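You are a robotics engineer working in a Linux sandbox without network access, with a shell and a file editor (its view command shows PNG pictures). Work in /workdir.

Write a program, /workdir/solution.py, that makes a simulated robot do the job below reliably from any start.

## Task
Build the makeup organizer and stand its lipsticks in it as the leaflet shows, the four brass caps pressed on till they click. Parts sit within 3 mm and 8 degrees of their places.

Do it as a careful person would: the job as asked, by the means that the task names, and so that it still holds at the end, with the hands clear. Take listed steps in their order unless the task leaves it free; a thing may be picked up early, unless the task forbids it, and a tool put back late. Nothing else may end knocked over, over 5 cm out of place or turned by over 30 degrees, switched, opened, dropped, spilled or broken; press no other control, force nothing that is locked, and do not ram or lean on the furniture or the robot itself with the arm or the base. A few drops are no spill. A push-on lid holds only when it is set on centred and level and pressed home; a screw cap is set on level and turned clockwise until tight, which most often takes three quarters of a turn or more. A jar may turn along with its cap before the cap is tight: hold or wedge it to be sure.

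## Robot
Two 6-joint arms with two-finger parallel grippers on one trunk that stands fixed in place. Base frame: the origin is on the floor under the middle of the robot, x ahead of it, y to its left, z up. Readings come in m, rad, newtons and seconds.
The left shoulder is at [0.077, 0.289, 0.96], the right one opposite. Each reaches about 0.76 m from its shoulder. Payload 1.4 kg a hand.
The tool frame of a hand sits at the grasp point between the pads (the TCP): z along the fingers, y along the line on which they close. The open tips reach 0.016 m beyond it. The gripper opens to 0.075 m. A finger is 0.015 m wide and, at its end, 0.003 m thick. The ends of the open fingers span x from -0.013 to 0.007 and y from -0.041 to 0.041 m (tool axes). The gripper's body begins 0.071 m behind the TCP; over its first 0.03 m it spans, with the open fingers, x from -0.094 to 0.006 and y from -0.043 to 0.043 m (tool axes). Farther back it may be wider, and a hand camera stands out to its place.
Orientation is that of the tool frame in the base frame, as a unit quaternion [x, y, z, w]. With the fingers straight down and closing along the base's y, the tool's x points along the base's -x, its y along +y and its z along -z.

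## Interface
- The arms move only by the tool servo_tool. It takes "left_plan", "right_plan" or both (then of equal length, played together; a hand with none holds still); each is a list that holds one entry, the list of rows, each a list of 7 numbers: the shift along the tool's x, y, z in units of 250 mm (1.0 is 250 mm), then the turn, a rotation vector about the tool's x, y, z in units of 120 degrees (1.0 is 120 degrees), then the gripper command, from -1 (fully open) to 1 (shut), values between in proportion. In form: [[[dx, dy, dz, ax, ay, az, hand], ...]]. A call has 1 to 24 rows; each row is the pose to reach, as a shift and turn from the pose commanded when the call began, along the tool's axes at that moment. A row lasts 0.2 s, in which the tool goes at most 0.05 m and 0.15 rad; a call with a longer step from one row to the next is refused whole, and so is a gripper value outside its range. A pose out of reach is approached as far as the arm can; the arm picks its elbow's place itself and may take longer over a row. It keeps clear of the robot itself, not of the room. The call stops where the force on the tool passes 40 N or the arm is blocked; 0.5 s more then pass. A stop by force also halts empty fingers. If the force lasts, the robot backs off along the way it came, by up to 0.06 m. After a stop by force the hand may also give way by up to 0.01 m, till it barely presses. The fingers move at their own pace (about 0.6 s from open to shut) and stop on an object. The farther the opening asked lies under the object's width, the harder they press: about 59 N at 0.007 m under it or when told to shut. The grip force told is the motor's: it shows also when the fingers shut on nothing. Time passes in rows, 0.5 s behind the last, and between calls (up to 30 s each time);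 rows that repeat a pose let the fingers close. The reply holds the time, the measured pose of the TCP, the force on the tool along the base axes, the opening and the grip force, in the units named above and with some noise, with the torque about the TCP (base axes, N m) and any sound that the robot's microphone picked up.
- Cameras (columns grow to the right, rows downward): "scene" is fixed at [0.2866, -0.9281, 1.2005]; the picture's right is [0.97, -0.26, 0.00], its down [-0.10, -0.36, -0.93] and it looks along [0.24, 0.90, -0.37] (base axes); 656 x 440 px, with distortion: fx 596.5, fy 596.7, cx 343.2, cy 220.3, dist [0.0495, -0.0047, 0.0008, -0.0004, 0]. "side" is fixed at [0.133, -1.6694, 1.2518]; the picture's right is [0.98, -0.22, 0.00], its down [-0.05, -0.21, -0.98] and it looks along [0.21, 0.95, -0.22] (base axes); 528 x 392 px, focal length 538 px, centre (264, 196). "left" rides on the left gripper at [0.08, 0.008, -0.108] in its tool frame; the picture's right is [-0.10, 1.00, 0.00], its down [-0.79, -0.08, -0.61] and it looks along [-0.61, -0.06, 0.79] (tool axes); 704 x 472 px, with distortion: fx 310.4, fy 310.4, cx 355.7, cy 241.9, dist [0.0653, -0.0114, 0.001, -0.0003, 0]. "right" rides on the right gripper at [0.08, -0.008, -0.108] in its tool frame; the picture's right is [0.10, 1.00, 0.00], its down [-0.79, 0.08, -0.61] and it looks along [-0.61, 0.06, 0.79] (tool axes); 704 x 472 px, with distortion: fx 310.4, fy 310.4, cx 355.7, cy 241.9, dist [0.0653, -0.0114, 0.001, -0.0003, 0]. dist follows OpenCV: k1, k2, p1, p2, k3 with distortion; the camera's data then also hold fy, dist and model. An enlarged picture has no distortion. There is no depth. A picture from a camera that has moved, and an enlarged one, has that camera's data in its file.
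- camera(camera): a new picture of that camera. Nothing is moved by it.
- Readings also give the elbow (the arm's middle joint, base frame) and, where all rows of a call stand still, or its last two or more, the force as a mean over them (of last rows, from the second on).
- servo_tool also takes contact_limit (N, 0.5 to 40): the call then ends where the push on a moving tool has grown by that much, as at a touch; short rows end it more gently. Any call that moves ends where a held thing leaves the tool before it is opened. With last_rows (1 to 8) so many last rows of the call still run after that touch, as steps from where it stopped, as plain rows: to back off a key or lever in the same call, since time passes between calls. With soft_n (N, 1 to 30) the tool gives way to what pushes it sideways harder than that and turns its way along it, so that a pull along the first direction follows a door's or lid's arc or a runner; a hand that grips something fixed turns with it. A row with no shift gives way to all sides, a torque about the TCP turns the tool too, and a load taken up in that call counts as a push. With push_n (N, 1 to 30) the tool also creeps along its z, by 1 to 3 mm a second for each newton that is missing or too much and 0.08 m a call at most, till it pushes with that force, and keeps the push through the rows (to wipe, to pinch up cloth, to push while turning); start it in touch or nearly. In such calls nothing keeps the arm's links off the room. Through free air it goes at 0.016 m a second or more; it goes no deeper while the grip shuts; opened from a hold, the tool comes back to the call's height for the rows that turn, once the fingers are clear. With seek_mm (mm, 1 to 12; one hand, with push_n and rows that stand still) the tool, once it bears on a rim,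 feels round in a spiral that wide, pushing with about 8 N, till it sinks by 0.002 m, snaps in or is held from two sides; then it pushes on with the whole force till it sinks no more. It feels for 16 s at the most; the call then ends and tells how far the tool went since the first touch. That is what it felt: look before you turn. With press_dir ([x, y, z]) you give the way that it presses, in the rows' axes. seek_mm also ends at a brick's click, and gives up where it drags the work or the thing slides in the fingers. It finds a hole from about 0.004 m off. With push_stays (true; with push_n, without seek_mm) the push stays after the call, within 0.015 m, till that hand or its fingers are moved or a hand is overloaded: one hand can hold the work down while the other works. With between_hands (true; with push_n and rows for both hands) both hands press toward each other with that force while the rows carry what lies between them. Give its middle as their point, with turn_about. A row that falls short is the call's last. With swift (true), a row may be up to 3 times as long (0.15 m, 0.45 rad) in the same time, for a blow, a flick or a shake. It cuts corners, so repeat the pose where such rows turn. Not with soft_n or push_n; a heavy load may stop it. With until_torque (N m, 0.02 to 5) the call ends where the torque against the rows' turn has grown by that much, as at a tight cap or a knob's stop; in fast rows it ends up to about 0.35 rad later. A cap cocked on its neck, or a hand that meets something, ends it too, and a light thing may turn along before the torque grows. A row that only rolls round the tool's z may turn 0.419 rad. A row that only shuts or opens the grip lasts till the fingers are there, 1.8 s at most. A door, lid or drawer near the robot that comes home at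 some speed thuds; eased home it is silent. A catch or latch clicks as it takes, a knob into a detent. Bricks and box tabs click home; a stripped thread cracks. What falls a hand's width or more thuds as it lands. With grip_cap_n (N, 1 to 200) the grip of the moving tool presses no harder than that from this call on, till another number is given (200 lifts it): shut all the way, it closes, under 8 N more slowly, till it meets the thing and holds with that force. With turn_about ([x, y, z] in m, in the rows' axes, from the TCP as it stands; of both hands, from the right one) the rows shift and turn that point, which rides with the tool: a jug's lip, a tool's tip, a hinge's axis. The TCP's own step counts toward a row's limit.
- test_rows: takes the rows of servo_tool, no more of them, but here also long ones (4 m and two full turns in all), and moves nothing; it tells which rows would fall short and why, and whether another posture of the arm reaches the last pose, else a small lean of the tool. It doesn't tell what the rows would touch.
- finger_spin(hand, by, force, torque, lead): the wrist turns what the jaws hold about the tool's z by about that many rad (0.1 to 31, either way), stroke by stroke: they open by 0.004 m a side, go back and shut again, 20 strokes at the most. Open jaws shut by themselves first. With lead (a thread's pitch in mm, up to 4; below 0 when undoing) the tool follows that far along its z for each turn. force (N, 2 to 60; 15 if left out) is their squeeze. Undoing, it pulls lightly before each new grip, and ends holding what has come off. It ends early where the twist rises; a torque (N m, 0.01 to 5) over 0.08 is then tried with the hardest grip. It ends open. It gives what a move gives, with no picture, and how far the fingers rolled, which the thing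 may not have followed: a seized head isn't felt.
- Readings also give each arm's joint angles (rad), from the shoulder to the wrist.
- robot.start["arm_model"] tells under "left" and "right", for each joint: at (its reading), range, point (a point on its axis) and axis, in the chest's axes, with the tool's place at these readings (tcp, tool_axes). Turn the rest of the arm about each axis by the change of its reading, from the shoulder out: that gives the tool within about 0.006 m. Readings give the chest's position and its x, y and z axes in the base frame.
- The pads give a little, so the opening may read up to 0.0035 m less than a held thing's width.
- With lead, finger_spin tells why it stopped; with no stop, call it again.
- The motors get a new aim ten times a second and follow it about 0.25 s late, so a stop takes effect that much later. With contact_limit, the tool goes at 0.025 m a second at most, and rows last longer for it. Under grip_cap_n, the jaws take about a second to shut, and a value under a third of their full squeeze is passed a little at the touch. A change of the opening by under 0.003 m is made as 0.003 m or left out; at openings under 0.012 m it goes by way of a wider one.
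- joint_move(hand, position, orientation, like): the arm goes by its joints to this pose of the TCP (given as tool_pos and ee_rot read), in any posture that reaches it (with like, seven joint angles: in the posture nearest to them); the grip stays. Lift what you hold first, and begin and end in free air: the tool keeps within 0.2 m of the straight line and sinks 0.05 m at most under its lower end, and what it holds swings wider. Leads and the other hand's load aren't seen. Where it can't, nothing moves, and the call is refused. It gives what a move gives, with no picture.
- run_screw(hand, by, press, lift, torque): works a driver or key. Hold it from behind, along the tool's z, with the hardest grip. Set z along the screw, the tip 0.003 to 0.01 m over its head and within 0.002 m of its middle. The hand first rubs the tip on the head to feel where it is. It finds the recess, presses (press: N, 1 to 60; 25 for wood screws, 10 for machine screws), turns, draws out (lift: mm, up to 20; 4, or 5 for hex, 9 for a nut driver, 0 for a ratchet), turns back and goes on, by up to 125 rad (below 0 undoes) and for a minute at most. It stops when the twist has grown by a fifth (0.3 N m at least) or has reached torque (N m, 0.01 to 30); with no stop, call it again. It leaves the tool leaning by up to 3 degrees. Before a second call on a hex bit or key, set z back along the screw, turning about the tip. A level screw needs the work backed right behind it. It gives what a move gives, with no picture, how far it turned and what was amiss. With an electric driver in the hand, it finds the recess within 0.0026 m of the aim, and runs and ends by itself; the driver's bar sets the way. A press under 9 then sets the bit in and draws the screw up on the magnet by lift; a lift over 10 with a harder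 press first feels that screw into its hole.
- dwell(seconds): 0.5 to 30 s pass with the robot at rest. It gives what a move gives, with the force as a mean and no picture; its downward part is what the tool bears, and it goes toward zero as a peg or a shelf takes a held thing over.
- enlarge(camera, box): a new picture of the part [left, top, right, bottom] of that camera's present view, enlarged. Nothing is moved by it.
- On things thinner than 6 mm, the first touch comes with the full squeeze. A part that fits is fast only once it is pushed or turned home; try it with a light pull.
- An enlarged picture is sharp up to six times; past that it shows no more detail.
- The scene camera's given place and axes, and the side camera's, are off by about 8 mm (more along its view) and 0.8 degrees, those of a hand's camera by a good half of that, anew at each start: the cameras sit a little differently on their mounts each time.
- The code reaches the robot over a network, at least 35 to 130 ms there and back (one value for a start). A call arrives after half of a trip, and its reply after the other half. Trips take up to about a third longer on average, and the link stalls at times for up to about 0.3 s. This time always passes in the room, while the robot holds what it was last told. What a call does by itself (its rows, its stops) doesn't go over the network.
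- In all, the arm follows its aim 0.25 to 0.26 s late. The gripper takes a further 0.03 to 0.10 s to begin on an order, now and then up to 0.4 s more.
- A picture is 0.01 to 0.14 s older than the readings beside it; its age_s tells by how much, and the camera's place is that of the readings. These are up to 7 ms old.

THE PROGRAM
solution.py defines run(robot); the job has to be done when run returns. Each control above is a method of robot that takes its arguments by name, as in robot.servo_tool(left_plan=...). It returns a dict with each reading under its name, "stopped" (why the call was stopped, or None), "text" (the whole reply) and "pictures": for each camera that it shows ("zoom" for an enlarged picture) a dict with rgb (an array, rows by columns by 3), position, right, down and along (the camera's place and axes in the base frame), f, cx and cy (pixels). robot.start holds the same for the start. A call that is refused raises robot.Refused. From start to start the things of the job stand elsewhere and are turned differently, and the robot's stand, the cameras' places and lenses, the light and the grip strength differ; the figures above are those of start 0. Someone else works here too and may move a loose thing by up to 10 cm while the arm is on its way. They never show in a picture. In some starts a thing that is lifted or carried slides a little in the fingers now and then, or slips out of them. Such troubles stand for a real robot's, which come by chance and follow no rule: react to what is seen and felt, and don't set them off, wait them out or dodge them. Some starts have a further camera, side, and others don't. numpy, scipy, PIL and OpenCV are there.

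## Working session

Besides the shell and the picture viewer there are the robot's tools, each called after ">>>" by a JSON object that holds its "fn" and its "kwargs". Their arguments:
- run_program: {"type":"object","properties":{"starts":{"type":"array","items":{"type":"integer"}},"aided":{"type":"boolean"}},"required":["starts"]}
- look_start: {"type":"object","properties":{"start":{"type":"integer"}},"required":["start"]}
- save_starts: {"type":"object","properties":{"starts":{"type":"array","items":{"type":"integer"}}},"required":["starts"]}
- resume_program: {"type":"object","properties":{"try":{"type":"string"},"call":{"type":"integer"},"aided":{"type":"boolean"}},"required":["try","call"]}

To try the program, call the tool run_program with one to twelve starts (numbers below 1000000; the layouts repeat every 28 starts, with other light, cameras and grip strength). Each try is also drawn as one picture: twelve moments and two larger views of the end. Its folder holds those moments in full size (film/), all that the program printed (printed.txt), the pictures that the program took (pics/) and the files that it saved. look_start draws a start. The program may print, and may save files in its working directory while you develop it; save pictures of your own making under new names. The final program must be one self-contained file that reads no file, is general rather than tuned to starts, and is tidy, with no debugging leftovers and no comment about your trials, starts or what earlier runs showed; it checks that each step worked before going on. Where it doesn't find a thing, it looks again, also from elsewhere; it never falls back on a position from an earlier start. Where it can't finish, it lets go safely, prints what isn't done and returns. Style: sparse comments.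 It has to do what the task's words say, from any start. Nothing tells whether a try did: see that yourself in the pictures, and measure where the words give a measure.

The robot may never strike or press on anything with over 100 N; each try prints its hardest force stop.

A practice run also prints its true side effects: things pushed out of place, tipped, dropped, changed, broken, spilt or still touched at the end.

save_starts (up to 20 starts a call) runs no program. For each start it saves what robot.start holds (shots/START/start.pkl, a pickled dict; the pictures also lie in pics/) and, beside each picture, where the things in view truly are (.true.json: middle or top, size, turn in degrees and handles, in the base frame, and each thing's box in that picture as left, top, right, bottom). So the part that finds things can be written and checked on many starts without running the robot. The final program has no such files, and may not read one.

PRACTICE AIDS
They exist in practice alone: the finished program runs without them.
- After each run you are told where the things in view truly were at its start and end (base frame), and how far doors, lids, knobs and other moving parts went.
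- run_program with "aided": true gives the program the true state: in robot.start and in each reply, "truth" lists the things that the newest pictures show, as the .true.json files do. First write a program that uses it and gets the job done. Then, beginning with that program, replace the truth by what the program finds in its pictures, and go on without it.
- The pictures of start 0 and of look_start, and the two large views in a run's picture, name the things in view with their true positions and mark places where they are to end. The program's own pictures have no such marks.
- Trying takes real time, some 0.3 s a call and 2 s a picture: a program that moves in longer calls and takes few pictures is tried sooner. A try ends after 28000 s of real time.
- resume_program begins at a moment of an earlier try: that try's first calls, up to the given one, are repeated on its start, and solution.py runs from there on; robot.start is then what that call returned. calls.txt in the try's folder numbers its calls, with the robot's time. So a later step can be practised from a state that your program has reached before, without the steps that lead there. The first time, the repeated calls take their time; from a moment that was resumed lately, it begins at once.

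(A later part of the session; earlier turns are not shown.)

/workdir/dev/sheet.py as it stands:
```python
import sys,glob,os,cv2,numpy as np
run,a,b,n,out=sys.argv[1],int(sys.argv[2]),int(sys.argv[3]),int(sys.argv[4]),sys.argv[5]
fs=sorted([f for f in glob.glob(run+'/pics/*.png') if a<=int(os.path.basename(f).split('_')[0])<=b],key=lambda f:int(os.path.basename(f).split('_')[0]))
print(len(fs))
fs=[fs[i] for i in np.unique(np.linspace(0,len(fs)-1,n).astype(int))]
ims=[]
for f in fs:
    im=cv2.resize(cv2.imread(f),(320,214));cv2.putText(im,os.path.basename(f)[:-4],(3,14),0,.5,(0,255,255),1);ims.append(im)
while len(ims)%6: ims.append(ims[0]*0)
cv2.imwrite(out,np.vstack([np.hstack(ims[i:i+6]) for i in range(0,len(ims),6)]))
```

View /tmp/s304.png

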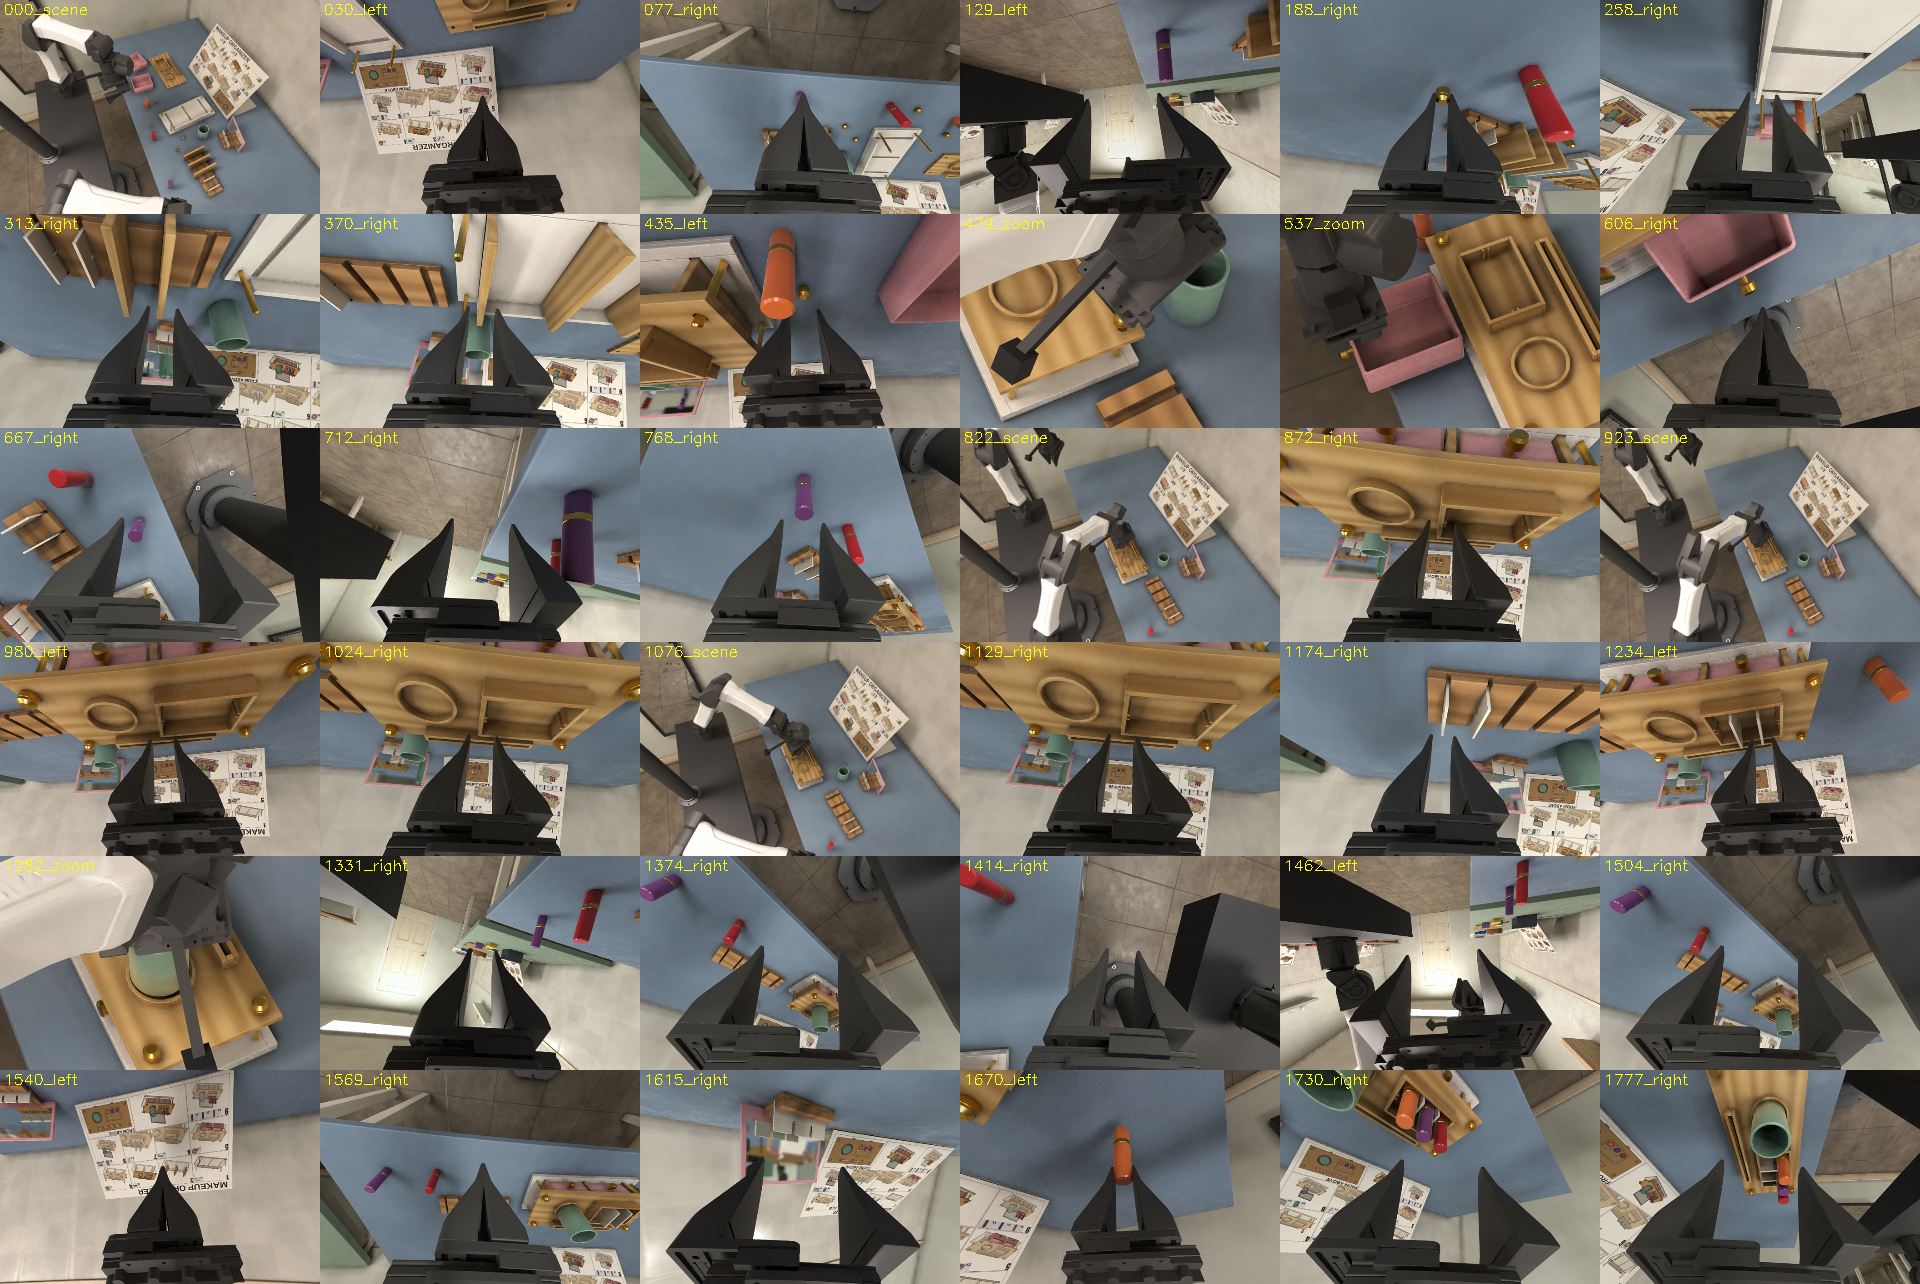

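```bash
cd /workdir; ls -t dev/*.py dev/*.sh | head -40; cat dev/mkfinal.py | head -60; cat dev/dryall.sh; sed -n '/def plan_site/,/def ease/p' dev/src/f_plan.py; sed -n '/def let_go/,/def carry_out/p' dev/src/g_work.py
```

```text
dev/sheet.py
dev/final_038.py
dev/mkfinal.py
dev/chal.py
dev/hook.py
dev/entry_res.py
dev/drawers.py
dev/lip.py
dev/ck.py
dev/entry_full.py
dev/sim.py
dev/dry.py
dev/err.py
dev/ins.sh
dev/lipprof3.py
dev/pic.py
dev/lipprof4.py
dev/lipprof2.py
dev/lipprof.py
dev/jumps.py
dev/rel.py
dev/final.py
dev/stat.py
dev/dryall.sh
dev/lag.py
dev/l.sh
dev/arm.py
dev/moves.py
dev/replay.py
dev/fake.py
dev/ed.py
dev/build.sh
dev/core.py
dev/cad.py
dev/calib4.py
dev/calib3.py
dev/calib2.py
dev/calib1.py
dev/cadfit.py
dev/v0.py
import glob,re,ast,sys
s=''.join(open(p).read() for p in sorted(glob.glob('/workdir/dev/src/*.py')))
s=''.join(l for l in s.splitlines(True) if not re.match(r'\s*(log|checkpoint)\(',l))
for a,b in [
 ("except Trouble as trouble:\n                    continue","except Trouble:\n                    continue"),
 ("except Trouble as trouble:\n            return False","except Trouble:\n            return False"),
 ("except Stopped as stop:\n","except Stopped:\n                pass\n"),
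 ("        miss = self.approach(arm, body, move.T","        self.approach(arm, body, move.T"),
 ("        self.seen, self.doubted, reply = [], None, arm.grip(0, grips.squeeze)\n","        self.seen, self.doubted = [], None\n        arm.grip(0, grips.squeeze)\n"),
 ("        return arm.settle(body.pose() @ T, PAD, 1.5 * MM)","        arm.settle(body.pose() @ T, PAD, 1.5 * MM)"),
 ("            if miss < tolerance or k == tries:\n                return miss\n","            if miss < tolerance:\n                return\n"),
 ("        for k in range(tries + 1):\n            now","        for _ in range(tries):\n            now"),
 ("        before = rack.pose()\n",""),
 ]:
    assert a in s,a
    s=s.replace(a,b)
s=re.sub(r'\n    def spread\(.*?3\)\n\n\n',r'\n\n',s,count=1,flags=re.S)
s=s.rstrip()+'''


def run(robot):
    cv2.setNumThreads(1)
    builder = Builder(robot)
    builder.work()
    builder.finish()
'''
s=re.sub(r'\n{4,}','\n\n\n',s)
tree=ast.parse(s)
for f in ast.walk(tree):
    if isinstance(f,ast.FunctionDef):
        st={n.id for n in ast.walk(f) if isinstance(n,ast.Name) and isinstance(n.ctx,ast.Store)}|{a.arg for a in f.args.args}
        ld={n.id for n in ast.walk(f) if isinstance(n,ast.Name) and isinstance(n.ctx,ast.Load)}
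        if st-ld-{'_','self'}: print('unused in',f.name,st-ld-{'_','self'})
words=re.findall(r'\w+',s)
for n in ast.walk(tree):
    if isinstance(n,(ast.FunctionDef,ast.ClassDef)) and words.count(n.name)<2 and n.name!='run': print('unused def',n.name)
    if isinstance(n,ast.Name) and n.id.isupper() and words.count(n.id)<2: print('unused const',n.id)
at={n.attr for n in ast.walk(tree) if isinstance(n,ast.Attribute) and isinstance(n.ctx,ast.Store)}-{n.attr for n in ast.walk(tree) if isinstance(n,ast.Attribute) and isinstance(n.ctx,ast.Load)}
print('attrs never read',at)
assert not re.search(r'(?<![.\w])(log|checkpoint|open)\(',s)
open(sys.argv[1] if len(sys.argv)>1 else '/tmp/final.py','w').write(s); print(len(s.splitlines()),'lines, longest',max(map(len,s.splitlines())))
# dryall.sh "starts a" "starts b" flags
export OMP_NUM_THREADS=1 OPENBLAS_NUM_THREADS=1; cd /workdir
python dev/dry.py $1 $3 > /tmp/o1 2>&1 & python dev/dry.py $2 $3 > /tmp/o2 2>&1; wait
    def plan_site(self, bother, urgent):
        """A better place for the base and the move that drags it there by one of its parts, if there is one."""
        if urgent or not self.jobs:
            self.jobs, self.workloads[:] = list(self.list_jobs(urgent)), np.nan
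        base, now = self.base, level(self.base.pose())
        shift = np.r_[[[0, 0, 0]], SITES - [*now[:2, 3], heading(now)]]
        shift[:, 2] = wrap(shift[:, 2])
        sites = np.flatnonzero((abs(shift[:, 2]) < 100 * DEG) & ((length(shift * [1, 1, .13]) > .018) | ~shift.any(1)))
        shift = shift[sites] * np.linspace(0, 1, 7)[:, None, None]
        paths = pose(shift * [1, 1, 0]) @ now @ spin(shift[..., 2])
        room = self.elbow_room(self.free_ground(base)[:1], BASE, paths)[0]
        free = (room.min(0) >= min(room[0, 0], 3 * MM)) & (room[-1] > 4 * MM) | (sites == 0)
        paths, shift, sites = paths[:, free], shift[-1, free], sites[free]
        cost = (1 - np.minimum(room[-1, free] / .05, 1)) ** 2 * 2 + (sites > 0) * bother + abs(shift) @ [4, 4, 1]
        swept = {}
        for body in self.bodies:
            if body.known and body not in self.family(base) + [self.deck]:
                P = apply(body.pose(), body.shape.hull if self.movable(body) else body.shape.cloud)
                in_runway = RUNWAY.outside(apply(inv(paths[-1]), P)).min(1) < (.04 if body is self.leaflet else 6 * MM)
                in_runway &= not self.done.issuperset(self.drawers)
                gaps = BASE.outside(apply(inv(paths), P[thin(len(P), 40)])).min(2)
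                met = self.movable(body) & (sites > 0) & ((gaps.min(0) < min(.012, gaps[0, 0] - MM)) | (gaps[-1] < .025))
                free = self.movable(body) and (gaps[0, 0] > .05 or self.ease(body) < np.inf)
                swept[body] = met & free
                cost += (in_runway | met) * (1.2 if free else 25)
        for body in [b for b in self.bodies if b.known and self.movable(b) and b.pose()[0, 3] > .55 and self.ease(b) > 15]:
            tools = self.best_holds(body, self.takes(body, self.family(base) + self.family(self.racks[1]) + self.walls))
            if len(tools):
                cost += 100 * self.barred(tools, [(None, BASE, I4)], paths[-1]) + 15 * self.barred(tools, [(None, DECK, mm(0, 0, 64))], paths[-1])
        self.workloads[0] = np.nan
        new = np.isnan(self.workloads[sites]) & ((cost < cost.min() + 25) | (sites == 0))
        self.workloads[sites[new]] = self.workload(paths[-1, new])
        cost += np.nan_to_num(self.workloads[sites], nan=np.inf)
        best, choice, order = cost[0], None, np.argsort(cost)[:150]
        for part in [b for b in self.family(base) if b.shape in (BASE, WALL, DECK) and b.known]:
            T, G, opening, _ = self.holds(part)
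            for arm in self.arms:
                first, in_way = self.assess(arm, part)
                tools = (paths[2::2, order] @ inv(now) @ part.pose())[:, :, None, None] @ T
                totals = cost[order, None, None] + (self.effort(arm, tools)[1].max(0) + first) / 2
                for flat in np.argsort(totals.ravel())[:30]:
                    k, i, j = np.unravel_index(flat, totals.shape)
                    if totals[k, i, j] >= best:
                        break
                    path, things = paths[:, order[k]], self.obstacles(None, self.family(base))
                    q, effort = self.effort(arm, path @ inv(now) @ part.pose() @ T[i, j], True)
                    D = distances(arm.solids(q, opening[i, j]), things, ROOM).min(1, keepdims=True)
                    extra, hit = self.conflicts(D, things, ['table'])
                    if totals[k, i, j] + extra[0] / 2 < best and np.isfinite(effort).all():
                        best = totals[k, i, j] + extra[0] / 2
                        choice = Move(arm, part, i, T[i, j], G[i, j], opening[i, j], Seat(None, path[-1] @ inv(now) @ part.pose()),
                                      [b for b in swept if swept[b][order[k]]] + in_way[i, j] + hit[0]), path
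        log('site: stay %.1f best %.1f ideal %.1f' % (cost[0], best, cost[order[0]]), *([choice[0].arm.name, choice[0].body.name, choice[1][-1, :2, 3], round(heading(choice[1][-1]) / DEG), [b.name for b in choice[0].in_way]] if choice else []))
        return choice

    def ease(self, body):
    def let_go(self, move):
        """Opens the fingers as far as there is room, and leaves the part to come to rest in its seat."""
        arm, body, seat, grips = move.arm, move.body, move.seat, move.grips
        arm.relax()
        gaps = np.minimum(grips.release[move.row] + np.arange(4) * 3 * MM, OPEN)
        tools = lifted(arm.tool.pose(), np.repeat([0, .01, .02], len(gaps)))
        room = distances(hand(tools, np.tile(gaps, 3)), self.obstacles(None, [body])[:-1], ROOM).reshape(-1, len(gaps)).min(0)
        arm.held, arm.weight = None, 0.
        body.attach(seat.parent)
        arm.grip(gaps[np.minimum(room, (gaps - grips.width[move.row]) / 2).argmax()])
        miss = twist(inv(seat.poses()[-1] @ seat.axes) @ body.pose() @ seat.axes)
        body.blur([1, 1, 1 + abs(miss[2]) / MM, 2, 2, 2], seat.axes)
        H = adjoint(inv(seat.axes)) @ body.relative(seat.parent)[1]
        self.belief.observe(H, -miss, seat.play * np.repeat([MM, DEG], 3))
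        body.play = np.array([3, 3, 3, 4, 4, 4] if seat.parent else LOOSE), seat.axes
        self.base.blur(ON_TABLE * .7)
        for other in self.done:
            other.blur(STIRRED.get(other.shape, 0))
        arm.rise(grips.rise[move.row])

    def carry_out(self, move):
```

```bash
cd /workdir; python dev/sheet.py runs/038_start304 0 150 48 /tmp/s304b.png; sed -n '/^class Arm/,$p' dev/src/d_arm.py
```

```text
50
class Arm:
    """Kinematics with the estimated errors, and moves that allow for the joints' friction and softness."""

    def __init__(self, scene, name):
        self.scene, self.name, self.side = scene, name, 1 if name == 'left' else -1
        belief, start, s = scene.belief, scene.robot.start, self.side
        self.axes = np.array([[0, 0, -s], EY, EY, EY, [s, 0, 0], [0, 0, s]], float)
        self.nominal = np.array([mm(60, 300 * s, 960), mm(20, 0, 0), mm(0, 0, 264), mm(245, 0, 60), mm(0, 0, -74), I4,
                                 mm(-44, 0, -166.3) @ FINGERS_DOWN])
        self.shoulder, self.links = self.nominal[0, :3, 3], []
        for T, axis, shift, lean, offset in zip(self.nominal, [*self.axes, EZ], ((12, 8, 5), 3, 4, 4, 3, 3, 4),
                                                (.8, .3, .4, .4, .4, .4, .4), (.8, .8, .8, 2.4, 2.4, 2.4, 0)):
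            self.links.append(Frame(belief, self.links[-1] if self.links else None, T,
                                    np.r_[np.broadcast_to(shift, 3), np.hypot(lean, offset * axis)]))
        self.tool = self.links[-1]
        model = start['arm_model'][name]
        chest = pose(start['chest position'], np.transpose(start['chest axes']))
        mount = inv(chest @ pose(model['tcp'], np.transpose(model['tool_axes']))) @ picture_pose(start['pictures'][name])
        self.mount = pose(mount[:3, 3], Rotation.from_matrix(mount[:3, :3]).as_matrix())
        self.camera = Camera(belief, self.tool, self.mount, [3.5, 3.5, 7, .5, .5, .5], name, start['pictures'][name])
        self.fingers, self.aligned = Body(belief, 'fingers', FINGER_EDGES, self.tool), 0
        self.fingers.blur([.4, .4, .4, 1, 1, 1])
        self.reading, self.slack, self.way, self.bias = None, np.zeros(6), np.zeros(6), np.zeros(6)
        self.command, self.lost, self.squeeze, self.opening = None, True, 200, OPEN
        self.held, self.weight, self.sag = None, 0., np.zeros(6)
        self.read(start)

    def chain(self, q, links=None):
        """Poses after each joint, and of the tool."""
        links = [link.local for link in self.links] if links is None else links
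        joints, poses = turn((q - ZERO)[..., None] * self.axes), [I4]
        for j in range(6):
            poses.append(poses[-1] @ links[j] @ joints[..., j, :, :])
        return poses[1:] + [poses[-1] @ links[6]]

    def ideal_ik(self, T):
        x, z = T[..., :3, 0], T[..., :3, 2]
        wrist = T[..., :3, 3] - .1663 * z - .044 * x - self.shoulder
        bearing = np.arctan2(wrist[..., 1], wrist[..., 0])
        out = unit(wrist * [1, 1, 0])
        across = out[..., [1, 0, 2]] * [-1, 1, 1]
        pitch = np.arctan2((z * out).sum(-1), -z[..., 2])
        u = (wrist * out).sum(-1) - .02 - .074 * np.sin(pitch)
        v = wrist[..., 2] + .074 * np.cos(pitch)
        span = np.hypot(u, v)
        d = span.clip(.05, .5145)
        q2 = np.arctan2(u, v) - np.arccos((d * d + UPPER_ARM ** 2 - FOREARM ** 2) / (2 * d * UPPER_ARM))
        q3 = np.arccos((d * d - UPPER_ARM ** 2 - FOREARM ** 2) / (2 * UPPER_ARM * FOREARM)) + FOREARM_BEND
        n = out * np.cos(pitch)[..., None] + EZ * np.sin(pitch)[..., None]
        roll = np.arctan2((np.cross(n, x) * z).sum(-1), -(n * x).sum(-1))
        swing = np.arcsin((z * across).sum(-1).clip(-1, 1))
        q = np.stack([-self.side * bearing, q2, q3, np.pi - pitch - q2 - q3, np.pi / 2 + self.side * swing,
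                      self.side * roll], -1)
        limits = np.minimum(q - LOW, HIGH - q) - [0, .05, .05, .05, .3, .05]
        return q, np.minimum(limits.min(-1), np.minimum(6 * (.505 - span), 3 * (span - .19)))

    def solve(self, T, rounds=4):
        """Joint angles that truly bring the tool to T, and the room left to the limits (negative: out of reach)."""
        q, room = self.ideal_ik(self.nominal[0] @ inv(self.links[0].local) @ T)
        for _ in range(rounds):
            q, room = self.ideal_ik(self.chain(q, self.nominal)[6] @ inv(self.chain(q)[6]) @ T)
        return q, room

    def motion(self, q, point, links=None):
        """How each joint moves a point of the tool and turns the tool: (..., 6 joints, 6)."""
        P = self.chain(q, links)
        axes = np.stack([T[..., :3, :3] @ axis for T, axis in zip(P, self.axes)], -2)
        levers = np.stack([apply(P[6], point) - T[..., :3, 3] for T in P[:6]], -2)
        return np.concatenate([np.cross(axes, levers), axes], -1)

    def read(self, reply):
        """Merges the fine reading of the position with the coarse ones of the angles."""
        q = np.array(reply[self.name + '_joint angles'])[[0, 1, 3, 4, 5, 6]]
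        T, trust = self.chain(q, self.nominal)[6], np.repeat([12, 1], 3)
        turned = Rotation.from_quat(reply[self.name + '_ee_rot']) * Rotation.from_matrix(T[:3, :3].T)
        error = np.r_[reply[self.name + '_tool_pos'] - T[:3, 3], turned.as_rotvec()] * trust
        J = self.motion(q, np.zeros(3), self.nominal) * trust
        self.note(q + np.linalg.solve(J @ J.T + np.eye(6), J @ error))
        self.gap = reply[self.name + '_finger_gap']

    def note(self, reading):
        change = reading - (reading if self.reading is None else self.reading)
        self.slack = np.clip(self.slack + change, -BACKLASH, BACKLASH)
        self.reading, self.q = reading, reading - self.slack
        for link, axis, angle, moved in zip(self.links, self.axes, self.q - ZERO, abs(change)):
            link.joint = turn(axis * angle)
            link.blur(np.r_[0, 0, 0, axis * np.sqrt(.07 ** 2 * moved + .03 ** 2 * min(moved / .01, 1))])
        self.tool.blur(np.repeat([.8, .1], 3) * np.sqrt(np.linalg.norm(change)))

    def balls(self, q):
        """Centres of the balls that enclose the arm."""
        P = self.chain(q)
        p = [T[..., :3, 3] for T in P]
        bend = apply(P[2], np.array([.06, 0, .06]))
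        return np.array([p[1] + (p[2] - p[1]) * s for s in np.linspace(.2, 1, 5)]
                        + [bend + (p[3] - bend) * s for s in np.linspace(0, 1, 5)]
                        + [p[4], apply(P[3], np.array([.055, 0, -.074])), apply(P[6], np.array([-.044, 0, -.125]))])

    def solids(self, q, gap, load=None):
        T = self.chain(q)[6]
        return hand(T, gap) + [(BALL, pose(c)) for c in self.balls(q)[2:]] + ([(load.shape, T @ load.local)] if load else [])

    def give(self, q, force, point):
        """How far the joints yield when the tool exerts a force at one of its points."""
        return self.motion(q, point)[..., :3] @ force / STIFFNESS

    def send(self, commands, **options):
        poses, last = [], self.chain(self.command, self.nominal)[6]
        for T in self.chain(commands, self.nominal)[6]:
            d = twist(inv(last) @ T)
            n = int(max(np.linalg.norm(d[:3]) / .049, np.linalg.norm(d[3:]) / .147)) + 1
            poses.extend(between(last, T, np.arange(1, n + 1) / n))
            last = T
        last, self.command = self.chain(self.command, self.nominal)[6], commands[-1]
        for k in range(0, len(poses), 24):
            rows = twist(inv(last) @ np.array(poses[k:k + 24])) / np.repeat([.25, 120 * DEG], 3)
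            rows = np.c_[rows, np.full(len(rows), 1 - 2 * self.opening / OPEN)]
            reply = self.scene.call('servo_tool', **{self.name + '_plan': [rows.round(7).tolist()]}, **options)
            last = poses[k:k + 24][-1]
            if reply['stopped'] or 'out of reach' in reply['text']:
                self.command, self.lost, self.sag = self.reading, True, np.zeros(6)
                raise Stopped(f'the {self.name} arm was stopped: {reply["stopped"] or "out of reach"}')
        return reply

    def take_command(self):
        """After a stop the commanded pose is unknown; this sets it anew."""
        T = self.chain(self.reading + self.sag, self.nominal)[6]
        try:
            self.scene.call('joint_move', hand=self.name, position=T[:3, 3].tolist(),
                            orientation=Rotation.from_matrix(T[:3, :3]).as_quat().tolist())
            self.lost = False
        except self.scene.robot.Refused:
            pass
        self.command, self.bias = self.ideal_ik(T)[0], np.zeros(6)

    def play(self, path, push=None, point=np.zeros(3), rest=2, free=True):
        """Runs through the joint angles, one set a row. In free air the lag that is left is learnt."""
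        path = np.array(path)
        sag = np.zeros_like(path)
        if self.held:
            sag += self.give(path, EZ * self.weight, apply(self.held.local, self.held.shape.centre))
        if push is not None:
            sag += self.give(path, push, point)
        share = np.minimum(np.arange(1, len(path) + 1) / min(len(path), 6), 1)[:, None]
        sag += (1 - share) * (self.sag - sag[0])
        q, lag, travel, commands = self.q, self.command - self.q - self.sag, np.zeros(6), []
        for target, yielded in zip(path, sag):
            moves = abs(target - q) > .4 * MM
            way = np.where(moves, np.sign(target - q), self.way)
            travel = travel * (way == self.way) + abs(target - q) * moves
            self.way, q = way, np.where(moves, target, q)
            lag = np.where(moves, self.bias + way * FRICTION, lag)
            commands.append(q + lag + yielded)
        before, self.sag = self.q, sag[-1]
        reply = self.send(np.array(commands + commands[-1:] * rest))
        self.slack = np.where(travel > 10 * MM, self.way * BACKLASH, self.slack)
        self.q = self.reading - self.slack
        if free and self.q[2] > STRETCHED - .07:
            news = (self.command - self.q - self.sag - self.way * FRICTION - self.bias).clip(-3 * MM, 3 * MM)
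            moved = (travel > 10 * MM) | ((self.q - before) * self.way > .7 * MM)
            stuck = ~moved & (travel > 0)
            self.bias = self.bias + np.where(moved, .2 * news, stuck * .5 * self.way * np.minimum(travel, 2 * MM))
        return reply

    def glide(self, via, pace=1., **options):
        """Moves through the given joint angles, slowing toward the end."""
        via = np.array([self.q, *via])
        fine = np.vstack([np.linspace(a, b, 8, endpoint=False) for a, b in zip(via, via[1:])] + [via[-1:]])
        T = self.chain(fine)[6]
        d = twist(inv(T[:-1]) @ T[1:])
        rows = np.r_[0, np.cumsum(np.maximum(np.linalg.norm(d[:, :3], axis=1) / .04, np.linalg.norm(d[:, 3:], axis=1) / .125))]
        share = np.linspace(0, 1, int(rows[-1] / pace * 1.15) + 3)[1:]
        share = np.interp(share, [0, .75, 1], [0, .85, 1])
        return self.play(np.column_stack([np.interp(share * rows[-1], rows, x) for x in fine.T]), **options)

    def line(self, *targets, pace=.4, strict=True, **options):
        """Moves the tool straight through the targets; unless strict, as near to them as the arm can."""
        corners = [self.tool.pose(), *targets]
        q, room = self.solve(np.concatenate([between(a, b, np.arange(1, 7) / 6) for a, b in zip(corners, corners[1:])]))
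        if strict and room.min() < -.06:
            raise Trouble(f'out of the {self.name} arm\'s reach')
        return self.glide(q.clip(LOW + .02, HIGH - .02), pace, **options)

    def rise(self, height):
        self.line(lifted(self.tool.pose(), height), pace=.25, strict=False)

    def settle(self, T, point, tolerance, tries=3):
        """Nudges the tool till a point of it is within the tolerance of where the pose T has it."""
        for k in range(tries + 1):
            now = self.tool.pose()
            miss = np.linalg.norm(np.r_[apply(now, point) - apply(T, point), twist(inv(now) @ T)[3:] * .03])
            if miss < tolerance or k == tries:
                return miss
            q = self.solve(T)[0]
            # A nearly straight elbow hardly moves the tool, and does not follow small orders.
            self.play([q + (q[2] < STRETCHED - .07) * np.clip(self.q[2] - q[2], -.03, .03) * ELBOW])

    def relax(self):
        """Takes the push off whatever the tool touches."""
        start, self.way, self.sag = self.command, np.zeros(6), np.zeros(6)
        self.send(start + np.minimum(np.arange(1, 5) / 3, 1)[:, None] * (self.q + self.bias - start))

    def grip(self, opening, squeeze=None):
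        self.opening = float(np.clip(opening, 0, OPEN))
        options = {} if squeeze in (None, self.squeeze) else {'grip_cap_n': squeeze}
        self.squeeze = squeeze or self.squeeze
        return self.send(self.command[None], **options)
```

View /tmp/s308.png

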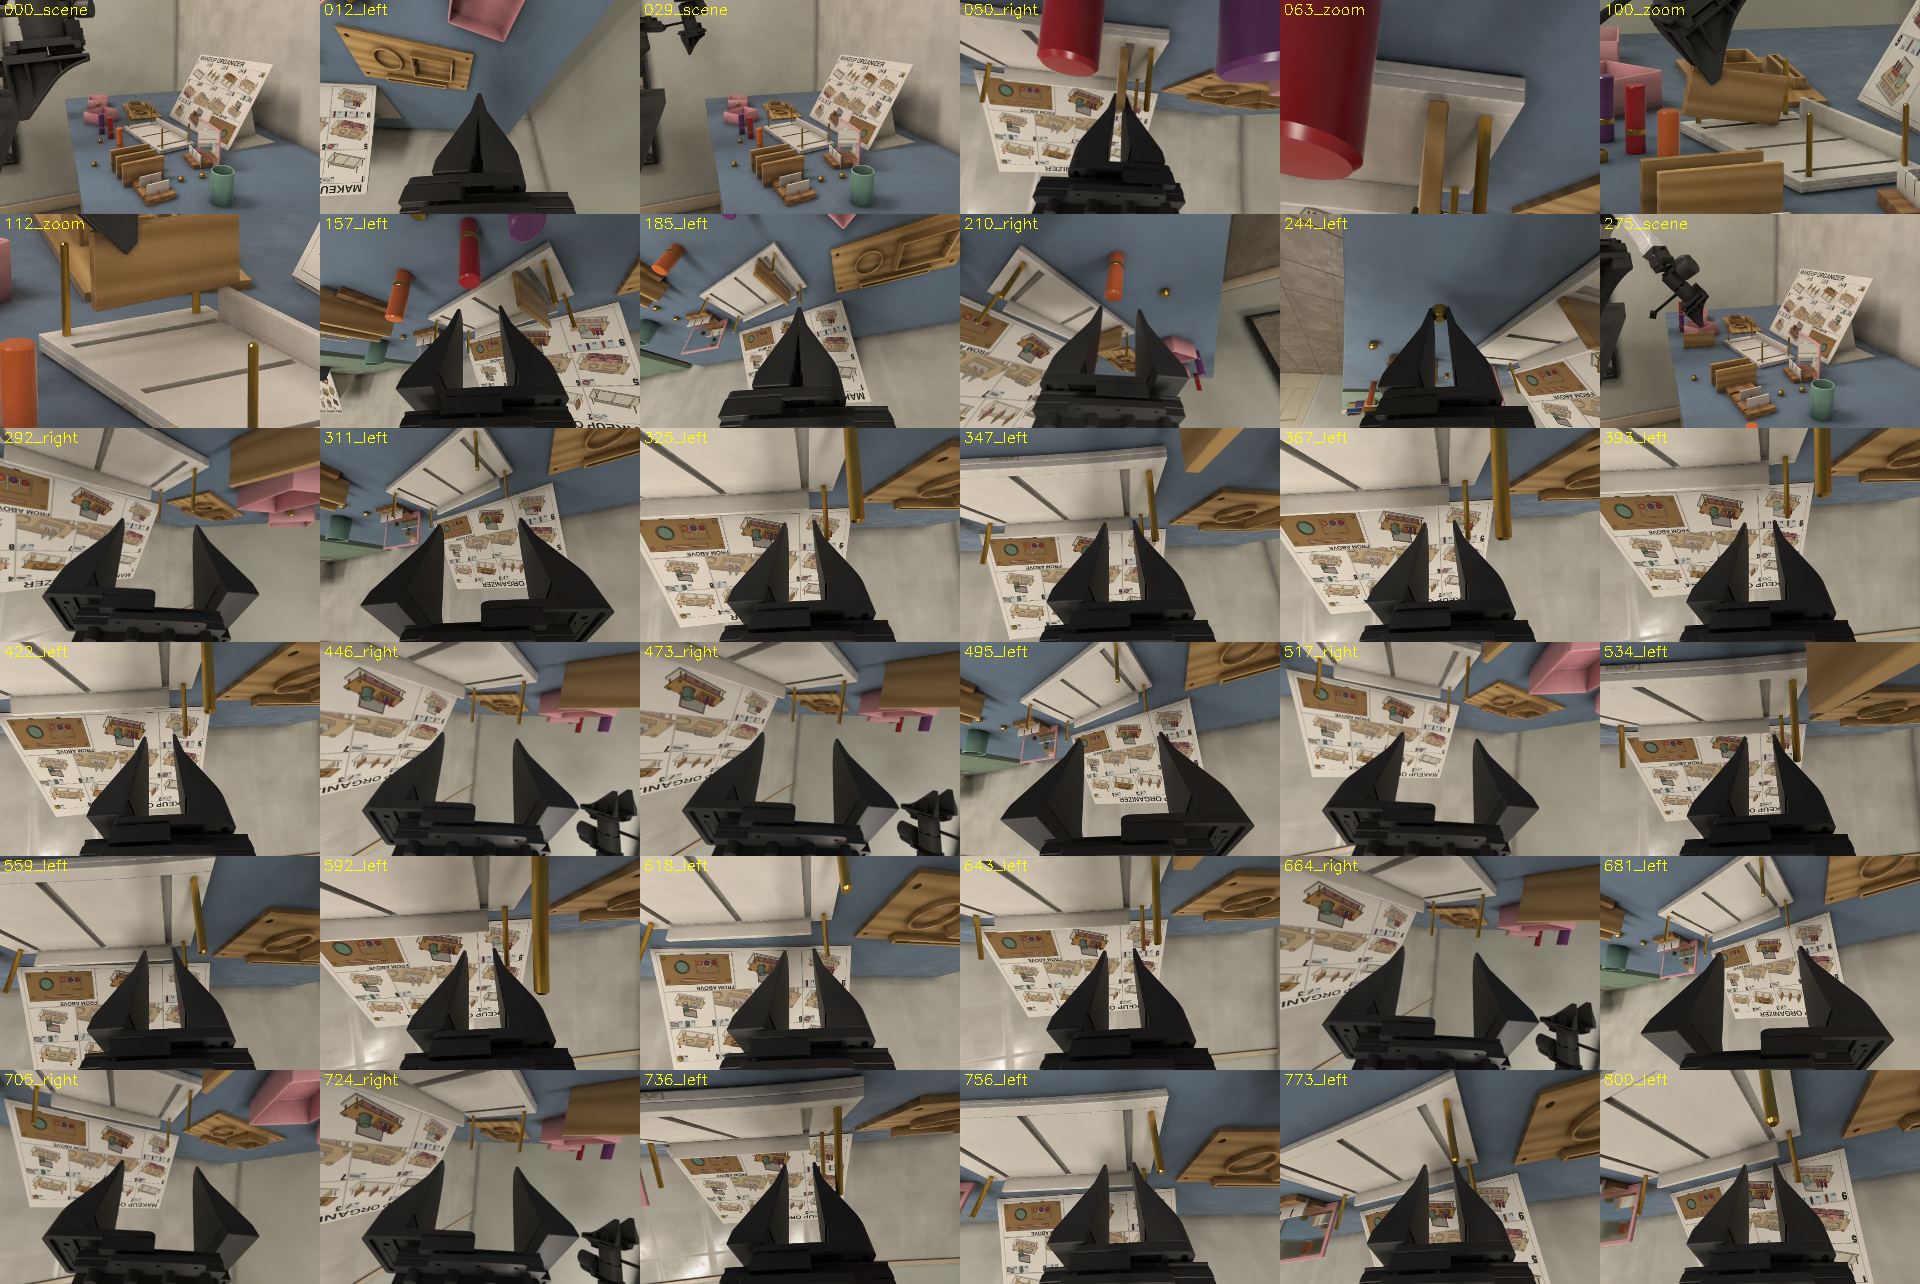

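```bash
cd /workdir; for d in runs/038_*; do echo $d $(tail -1 $d/calls.txt) $(stat -c %y $d/printed.txt | cut -c12-19) $(stat -c %y $d/solution.py | cut -c12-19) $(ls -lt --time-style=+%T $d/pics | tail -1 | awk '{print $6}'); done; python dev/sheet.py runs/038_start311 600 1050 42 /tmp/s311.png; grep -n "LYING\s*=\|^PLATES\|^LOOSE\|^AWAY\|^SKEWS\|^STRETCHED\|^LOW\|^HIGH" dev/src/*.py; sed -n '/^class Body/,/^class Camera/p' dev/src/*.py | head -50; sed -n '/    def put/,/    def relative/p' dev/src/*.py | head -40; sed -n '/def viewpoints/,$p' dev/src/f_plan.py
```

```text
runs/038_start300 936 1733.8 s servo_tool 07:48:22 07:02:01 00:00:00
runs/038_start301 790 1377.2 s servo_tool 07:37:55 07:02:22 00:00:00
runs/038_start302 885 1660.6 s servo_tool 07:44:18 07:02:21 00:00:00
runs/038_start303 798 1485.0 s servo_tool 07:39:59 07:02:20 00:00:00
runs/038_start304 1713 4236.1 s servo_tool 08:37:02 07:02:39 00:00:00
runs/038_start305 870 1534.3 s servo_tool 07:42:26 07:02:40 00:00:00
runs/038_start306 891 1517.8 s servo_tool 07:42:47 07:02:41 00:00:00
runs/038_start307 828 1485.2 s servo_tool 07:41:36 07:02:21 00:00:00
runs/038_start308 747 1760.0 s servo_tool 07:44:35 07:02:00 00:00:00
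runs/038_start309 736 1303.3 s servo_tool 07:37:33 07:02:42 00:00:00
runs/038_start310 924 1729.4 s servo_tool 07:44:54 07:02:00 00:00:00
runs/038_start311 3757 5487.2 s servo_tool 09:39:34 07:02:01 00:00:00
56
dev/src/b_shapes.py:229:PLATES = (WALL, LONG, SHORT, MIRROR)
dev/src/b_shapes.py:231:LYING = {shape: pose([0, shape.centre[2], shape.high[0]]) @ turn(EX * 90 * DEG) for shape in [CUP] + LIPSTICKS}
dev/src/d_arm.py:3:LOW = np.array([-2.583, -1.536, .035, -1.536, .035, -2.059])
dev/src/d_arm.py:4:HIGH = np.array([3.019, 2.059, 3.054, 1.536, 3.107, 2.059])
dev/src/d_arm.py:11:STRETCHED, ELBOW = .67, np.array([0, -.49, 1, -.51, 0, 0])
dev/src/d_arm.py:13:LOOSE = (8, 8, 0, 0, 0, 8)
dev/src/f_plan.py:8:SKEWS = np.array([(a * side, lean) for a in range(0, 57, 8) for side in (1, -1) for lean in (0, 9.5, -9.5)][3:]) * DEG
dev/src/f_plan.py:12:AWAY = turn(EX * -9 * DEG)
class Body(Frame):
    def __init__(self, belief, name, shape, parent=None, T=I4):
        super().__init__(belief, parent, T)
        self.name, self.shape, self.known = name, shape, False
        self.sense, self.credit, self.play, self.rests = 0, 0, (LOOSE, I4), [I4]


class Arm:
    """Kinematics with the estimated errors, and moves that allow for the joints' friction and softness."""

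    def __init__(self, scene, name):
        self.scene, self.name, self.side = scene, name, 1 if name == 'left' else -1
        belief, start, s = scene.belief, scene.robot.start, self.side
        self.axes = np.array([[0, 0, -s], EY, EY, EY, [s, 0, 0], [0, 0, s]], float)
        self.nominal = np.array([mm(60, 300 * s, 960), mm(20, 0, 0), mm(0, 0, 264), mm(245, 0, 60), mm(0, 0, -74), I4,
                                 mm(-44, 0, -166.3) @ FINGERS_DOWN])
        self.shoulder, self.links = self.nominal[0, :3, 3], []
        for T, axis, shift, lean, offset in zip(self.nominal, [*self.axes, EZ], ((12, 8, 5), 3, 4, 4, 3, 3, 4),
                                                (.8, .3, .4, .4, .4, .4, .4), (.8, .8, .8, 2.4, 2.4, 2.4, 0)):
            self.links.append(Frame(belief, self.links[-1] if self.links else None, T,
                                    np.r_[np.broadcast_to(shift, 3), np.hypot(lean, offset * axis)]))
        self.tool = self.links[-1]
        model = start['arm_model'][name]
        chest = pose(start['chest position'], np.transpose(start['chest axes']))
        mount = inv(chest @ pose(model['tcp'], np.transpose(model['tool_axes']))) @ picture_pose(start['pictures'][name])
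        self.mount = pose(mount[:3, 3], Rotation.from_matrix(mount[:3, :3]).as_matrix())
        self.camera = Camera(belief, self.tool, self.mount, [3.5, 3.5, 7, .5, .5, .5], name, start['pictures'][name])
        self.fingers, self.aligned = Body(belief, 'fingers', FINGER_EDGES, self.tool), 0
        self.fingers.blur([.4, .4, .4, 1, 1, 1])
        self.reading, self.slack, self.way, self.bias = None, np.zeros(6), np.zeros(6), np.zeros(6)
        self.command, self.lost, self.squeeze, self.opening = None, True, 200, OPEN
        self.held, self.weight, self.sag = None, 0., np.zeros(6)
        self.read(start)

    def chain(self, q, links=None):
        """Poses after each joint, and of the tool."""
        links = [link.local for link in self.links] if links is None else links
        joints, poses = turn((q - ZERO)[..., None] * self.axes), [I4]
        for j in range(6):
            poses.append(poses[-1] @ links[j] @ joints[..., j, :, :])
        return poses[1:] + [poses[-1] @ links[6]]

    def ideal_ik(self, T):
        x, z = T[..., :3, 0], T[..., :3, 2]
        wrist = T[..., :3, 3] - .1663 * z - .044 * x - self.shoulder
        bearing = np.arctan2(wrist[..., 1], wrist[..., 0])
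        out = unit(wrist * [1, 1, 0])
        across = out[..., [1, 0, 2]] * [-1, 1, 1]
        pitch = np.arctan2((z * out).sum(-1), -z[..., 2])
        u = (wrist * out).sum(-1) - .02 - .074 * np.sin(pitch)
    def put(self, parent, T, sigma, axes=I4):
        """Forgets the past: the frame is at T in the parent."""
        self.parent, self.belief.T[self.index] = parent, T
        self.belief.P[self.dims] = self.belief.P[:, self.dims] = 0
        self.blur(sigma, axes)

    def shift(self, T):
        """Moves the frame by T in its own axes."""
        A, P = adjoint(inv(T)), self.belief.P
        P[self.dims] = A @ P[self.dims]
        P[:, self.dims] = P[:, self.dims] @ A.T
        self.belief.T[self.index] = self.local @ T

    def attach(self, parent):
        """Changes the parent and keeps what is known of the pose."""
        T, J = self.relative(parent)
        P = self.belief.P
        P[self.dims] = J @ P
        P[:, self.dims] = P @ J.T
        self.parent, self.belief.T[self.index] = parent, T

    def spread(self, other, axes=I4):
        """Standard deviations (mm, degrees) of the pose relative to another frame."""
        J = adjoint(inv(axes)) @ self.relative(other)[1]
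        return np.sqrt(np.diag(J @ self.belief.P @ J.T)) / np.repeat([MM, DEG], 3)


class Belief:
    def __init__(self):
        self.T, self.P = np.zeros((0, 4, 4)), np.zeros((0, 0))

    def save(self):
        return self.T.copy(), self.P.copy()

    def restore(self, saved):
        self.T, self.P = saved[0].copy(), saved[1].copy()

    def anchor(self, frames, terms):
        """No picture can tell these error terms of the first frame, so the others are measured from it."""
        M = np.eye(len(self.P))
    def viewpoints(self, body, point, sides=(np.zeros(3),)):
        """Free arms and tool poses that show a point of the body from different sides, the given ones first."""
        T = tool_pose(point, *np.reshape(np.meshgrid(np.arange(0, 360, 20), (-15, 8, 22, 36, 50, 62)), (2, -1)))
        T = np.concatenate([T @ mm(0, 0, -back) for back in (125, 175)])
        eyes, costs = (T @ self.arms[0].mount)[:, :3, 3], []
        for arm, other in zip(self.arms, self.arms[::-1]):
            (q, effort), things = self.effort(arm, T, True), self.obstacles(arm if other.held else None)
            clear = distances(arm.solids(q, OPEN), things, .06) > [[.05 if t[0] is other else .02] for t in things]
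            costs.append(np.where(clear.all(0) & (not arm.held), effort, np.inf))
        costs = np.array(costs) + 4 * self.unseen(point, eyes, body) - 8 * (sides @ unit(eyes - point).T).max(0)
        while np.isfinite(costs.min()):
            a, k = np.unravel_index(costs.argmin(), costs.shape)
            yield self.arms[a], T[k]
            costs[:, unit(eyes - point) @ unit(eyes[k] - point) > np.cos(25 * DEG)] = np.inf

    def route(self, arm, goal):
        """Joint angles by which the arm gets to the goal, keeping as clear as the two ends allow."""
        things, gap = self.obstacles(arm, self.family(arm.held) if arm.held else ()), max(arm.gap, arm.opening)
        ends = np.array([arm.q, goal])
        tools = arm.chain(ends)[6]

        def clearance(q):
            return distances(arm.solids(q, gap, arm.held), things, 25 * MM)

        def raised(T, height, lean=0.):
            out = unit((T[:3, 3] - arm.shoulder) * [1, 1, 0])
            T = pose(T[:3, 3] + EZ * height) @ turn(np.cross(out, EZ) * lean) @ pose(R=T[:3, :3])
            q = arm.solve(T, 1)[0]
            q += max(STRETCHED + .05 - q[2], 0) * ELBOW
            return q.clip(LOW + [0, .05, .3, .05, .3, .05], HIGH - [0, .05, .45, .05, .3, .05])

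        def options():
            yield []
            for h in (.025, .05, .08, .12, .17):
                yield [raised(T, top + h - T[2, 3]) for T in tools]
            for h, lean in itertools.product((.1, .16, .22, .28), (0, .35)):
                yield [raised(tools[0], .05), *(raised(T, top + h - T[2, 3], lean) for T in tools), raised(tools[1], .05)]
            for _ in range(50):
                yield [raised(pose(RANDOM.normal(size=3) * size) @ T, h, RANDOM.normal() * size * 6) for T, size, h in
                       zip(tools[[0, 0, 1, 1]], (.015, .06, .06, .015), (.04, .16, .16, .04))]

        at_ends, top, best = clearance(ends), tools[:, 2, 3].max(), (-np.inf, None)
        for via in options():
            via = np.array([arm.q, *via, goal])
            travel = np.r_[0, np.cumsum(np.linalg.norm(np.diff(via, axis=0) * [.5, .4, .4, .25, .25, .12], axis=1))]
            s = np.linspace(0, travel[-1], int(travel[-1] / .014) + 3)
            needed = np.minimum(np.minimum(at_ends[:, :1] + .08 * s, at_ends[:, 1:] + .08 * s[::-1]) - 1.5 * MM, 20 * MM)
            q = np.column_stack([np.interp(s, travel, x) for x in via.T])
            best = max(best, ((clearance(q) - needed).min(), via[1:]), key=lambda option: option[0])
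            if best[0] >= 0:
                break
        if best[0] < -6 * MM:
            raise Trouble(f'no free route for the {arm.name} arm')
        return best[1]
```

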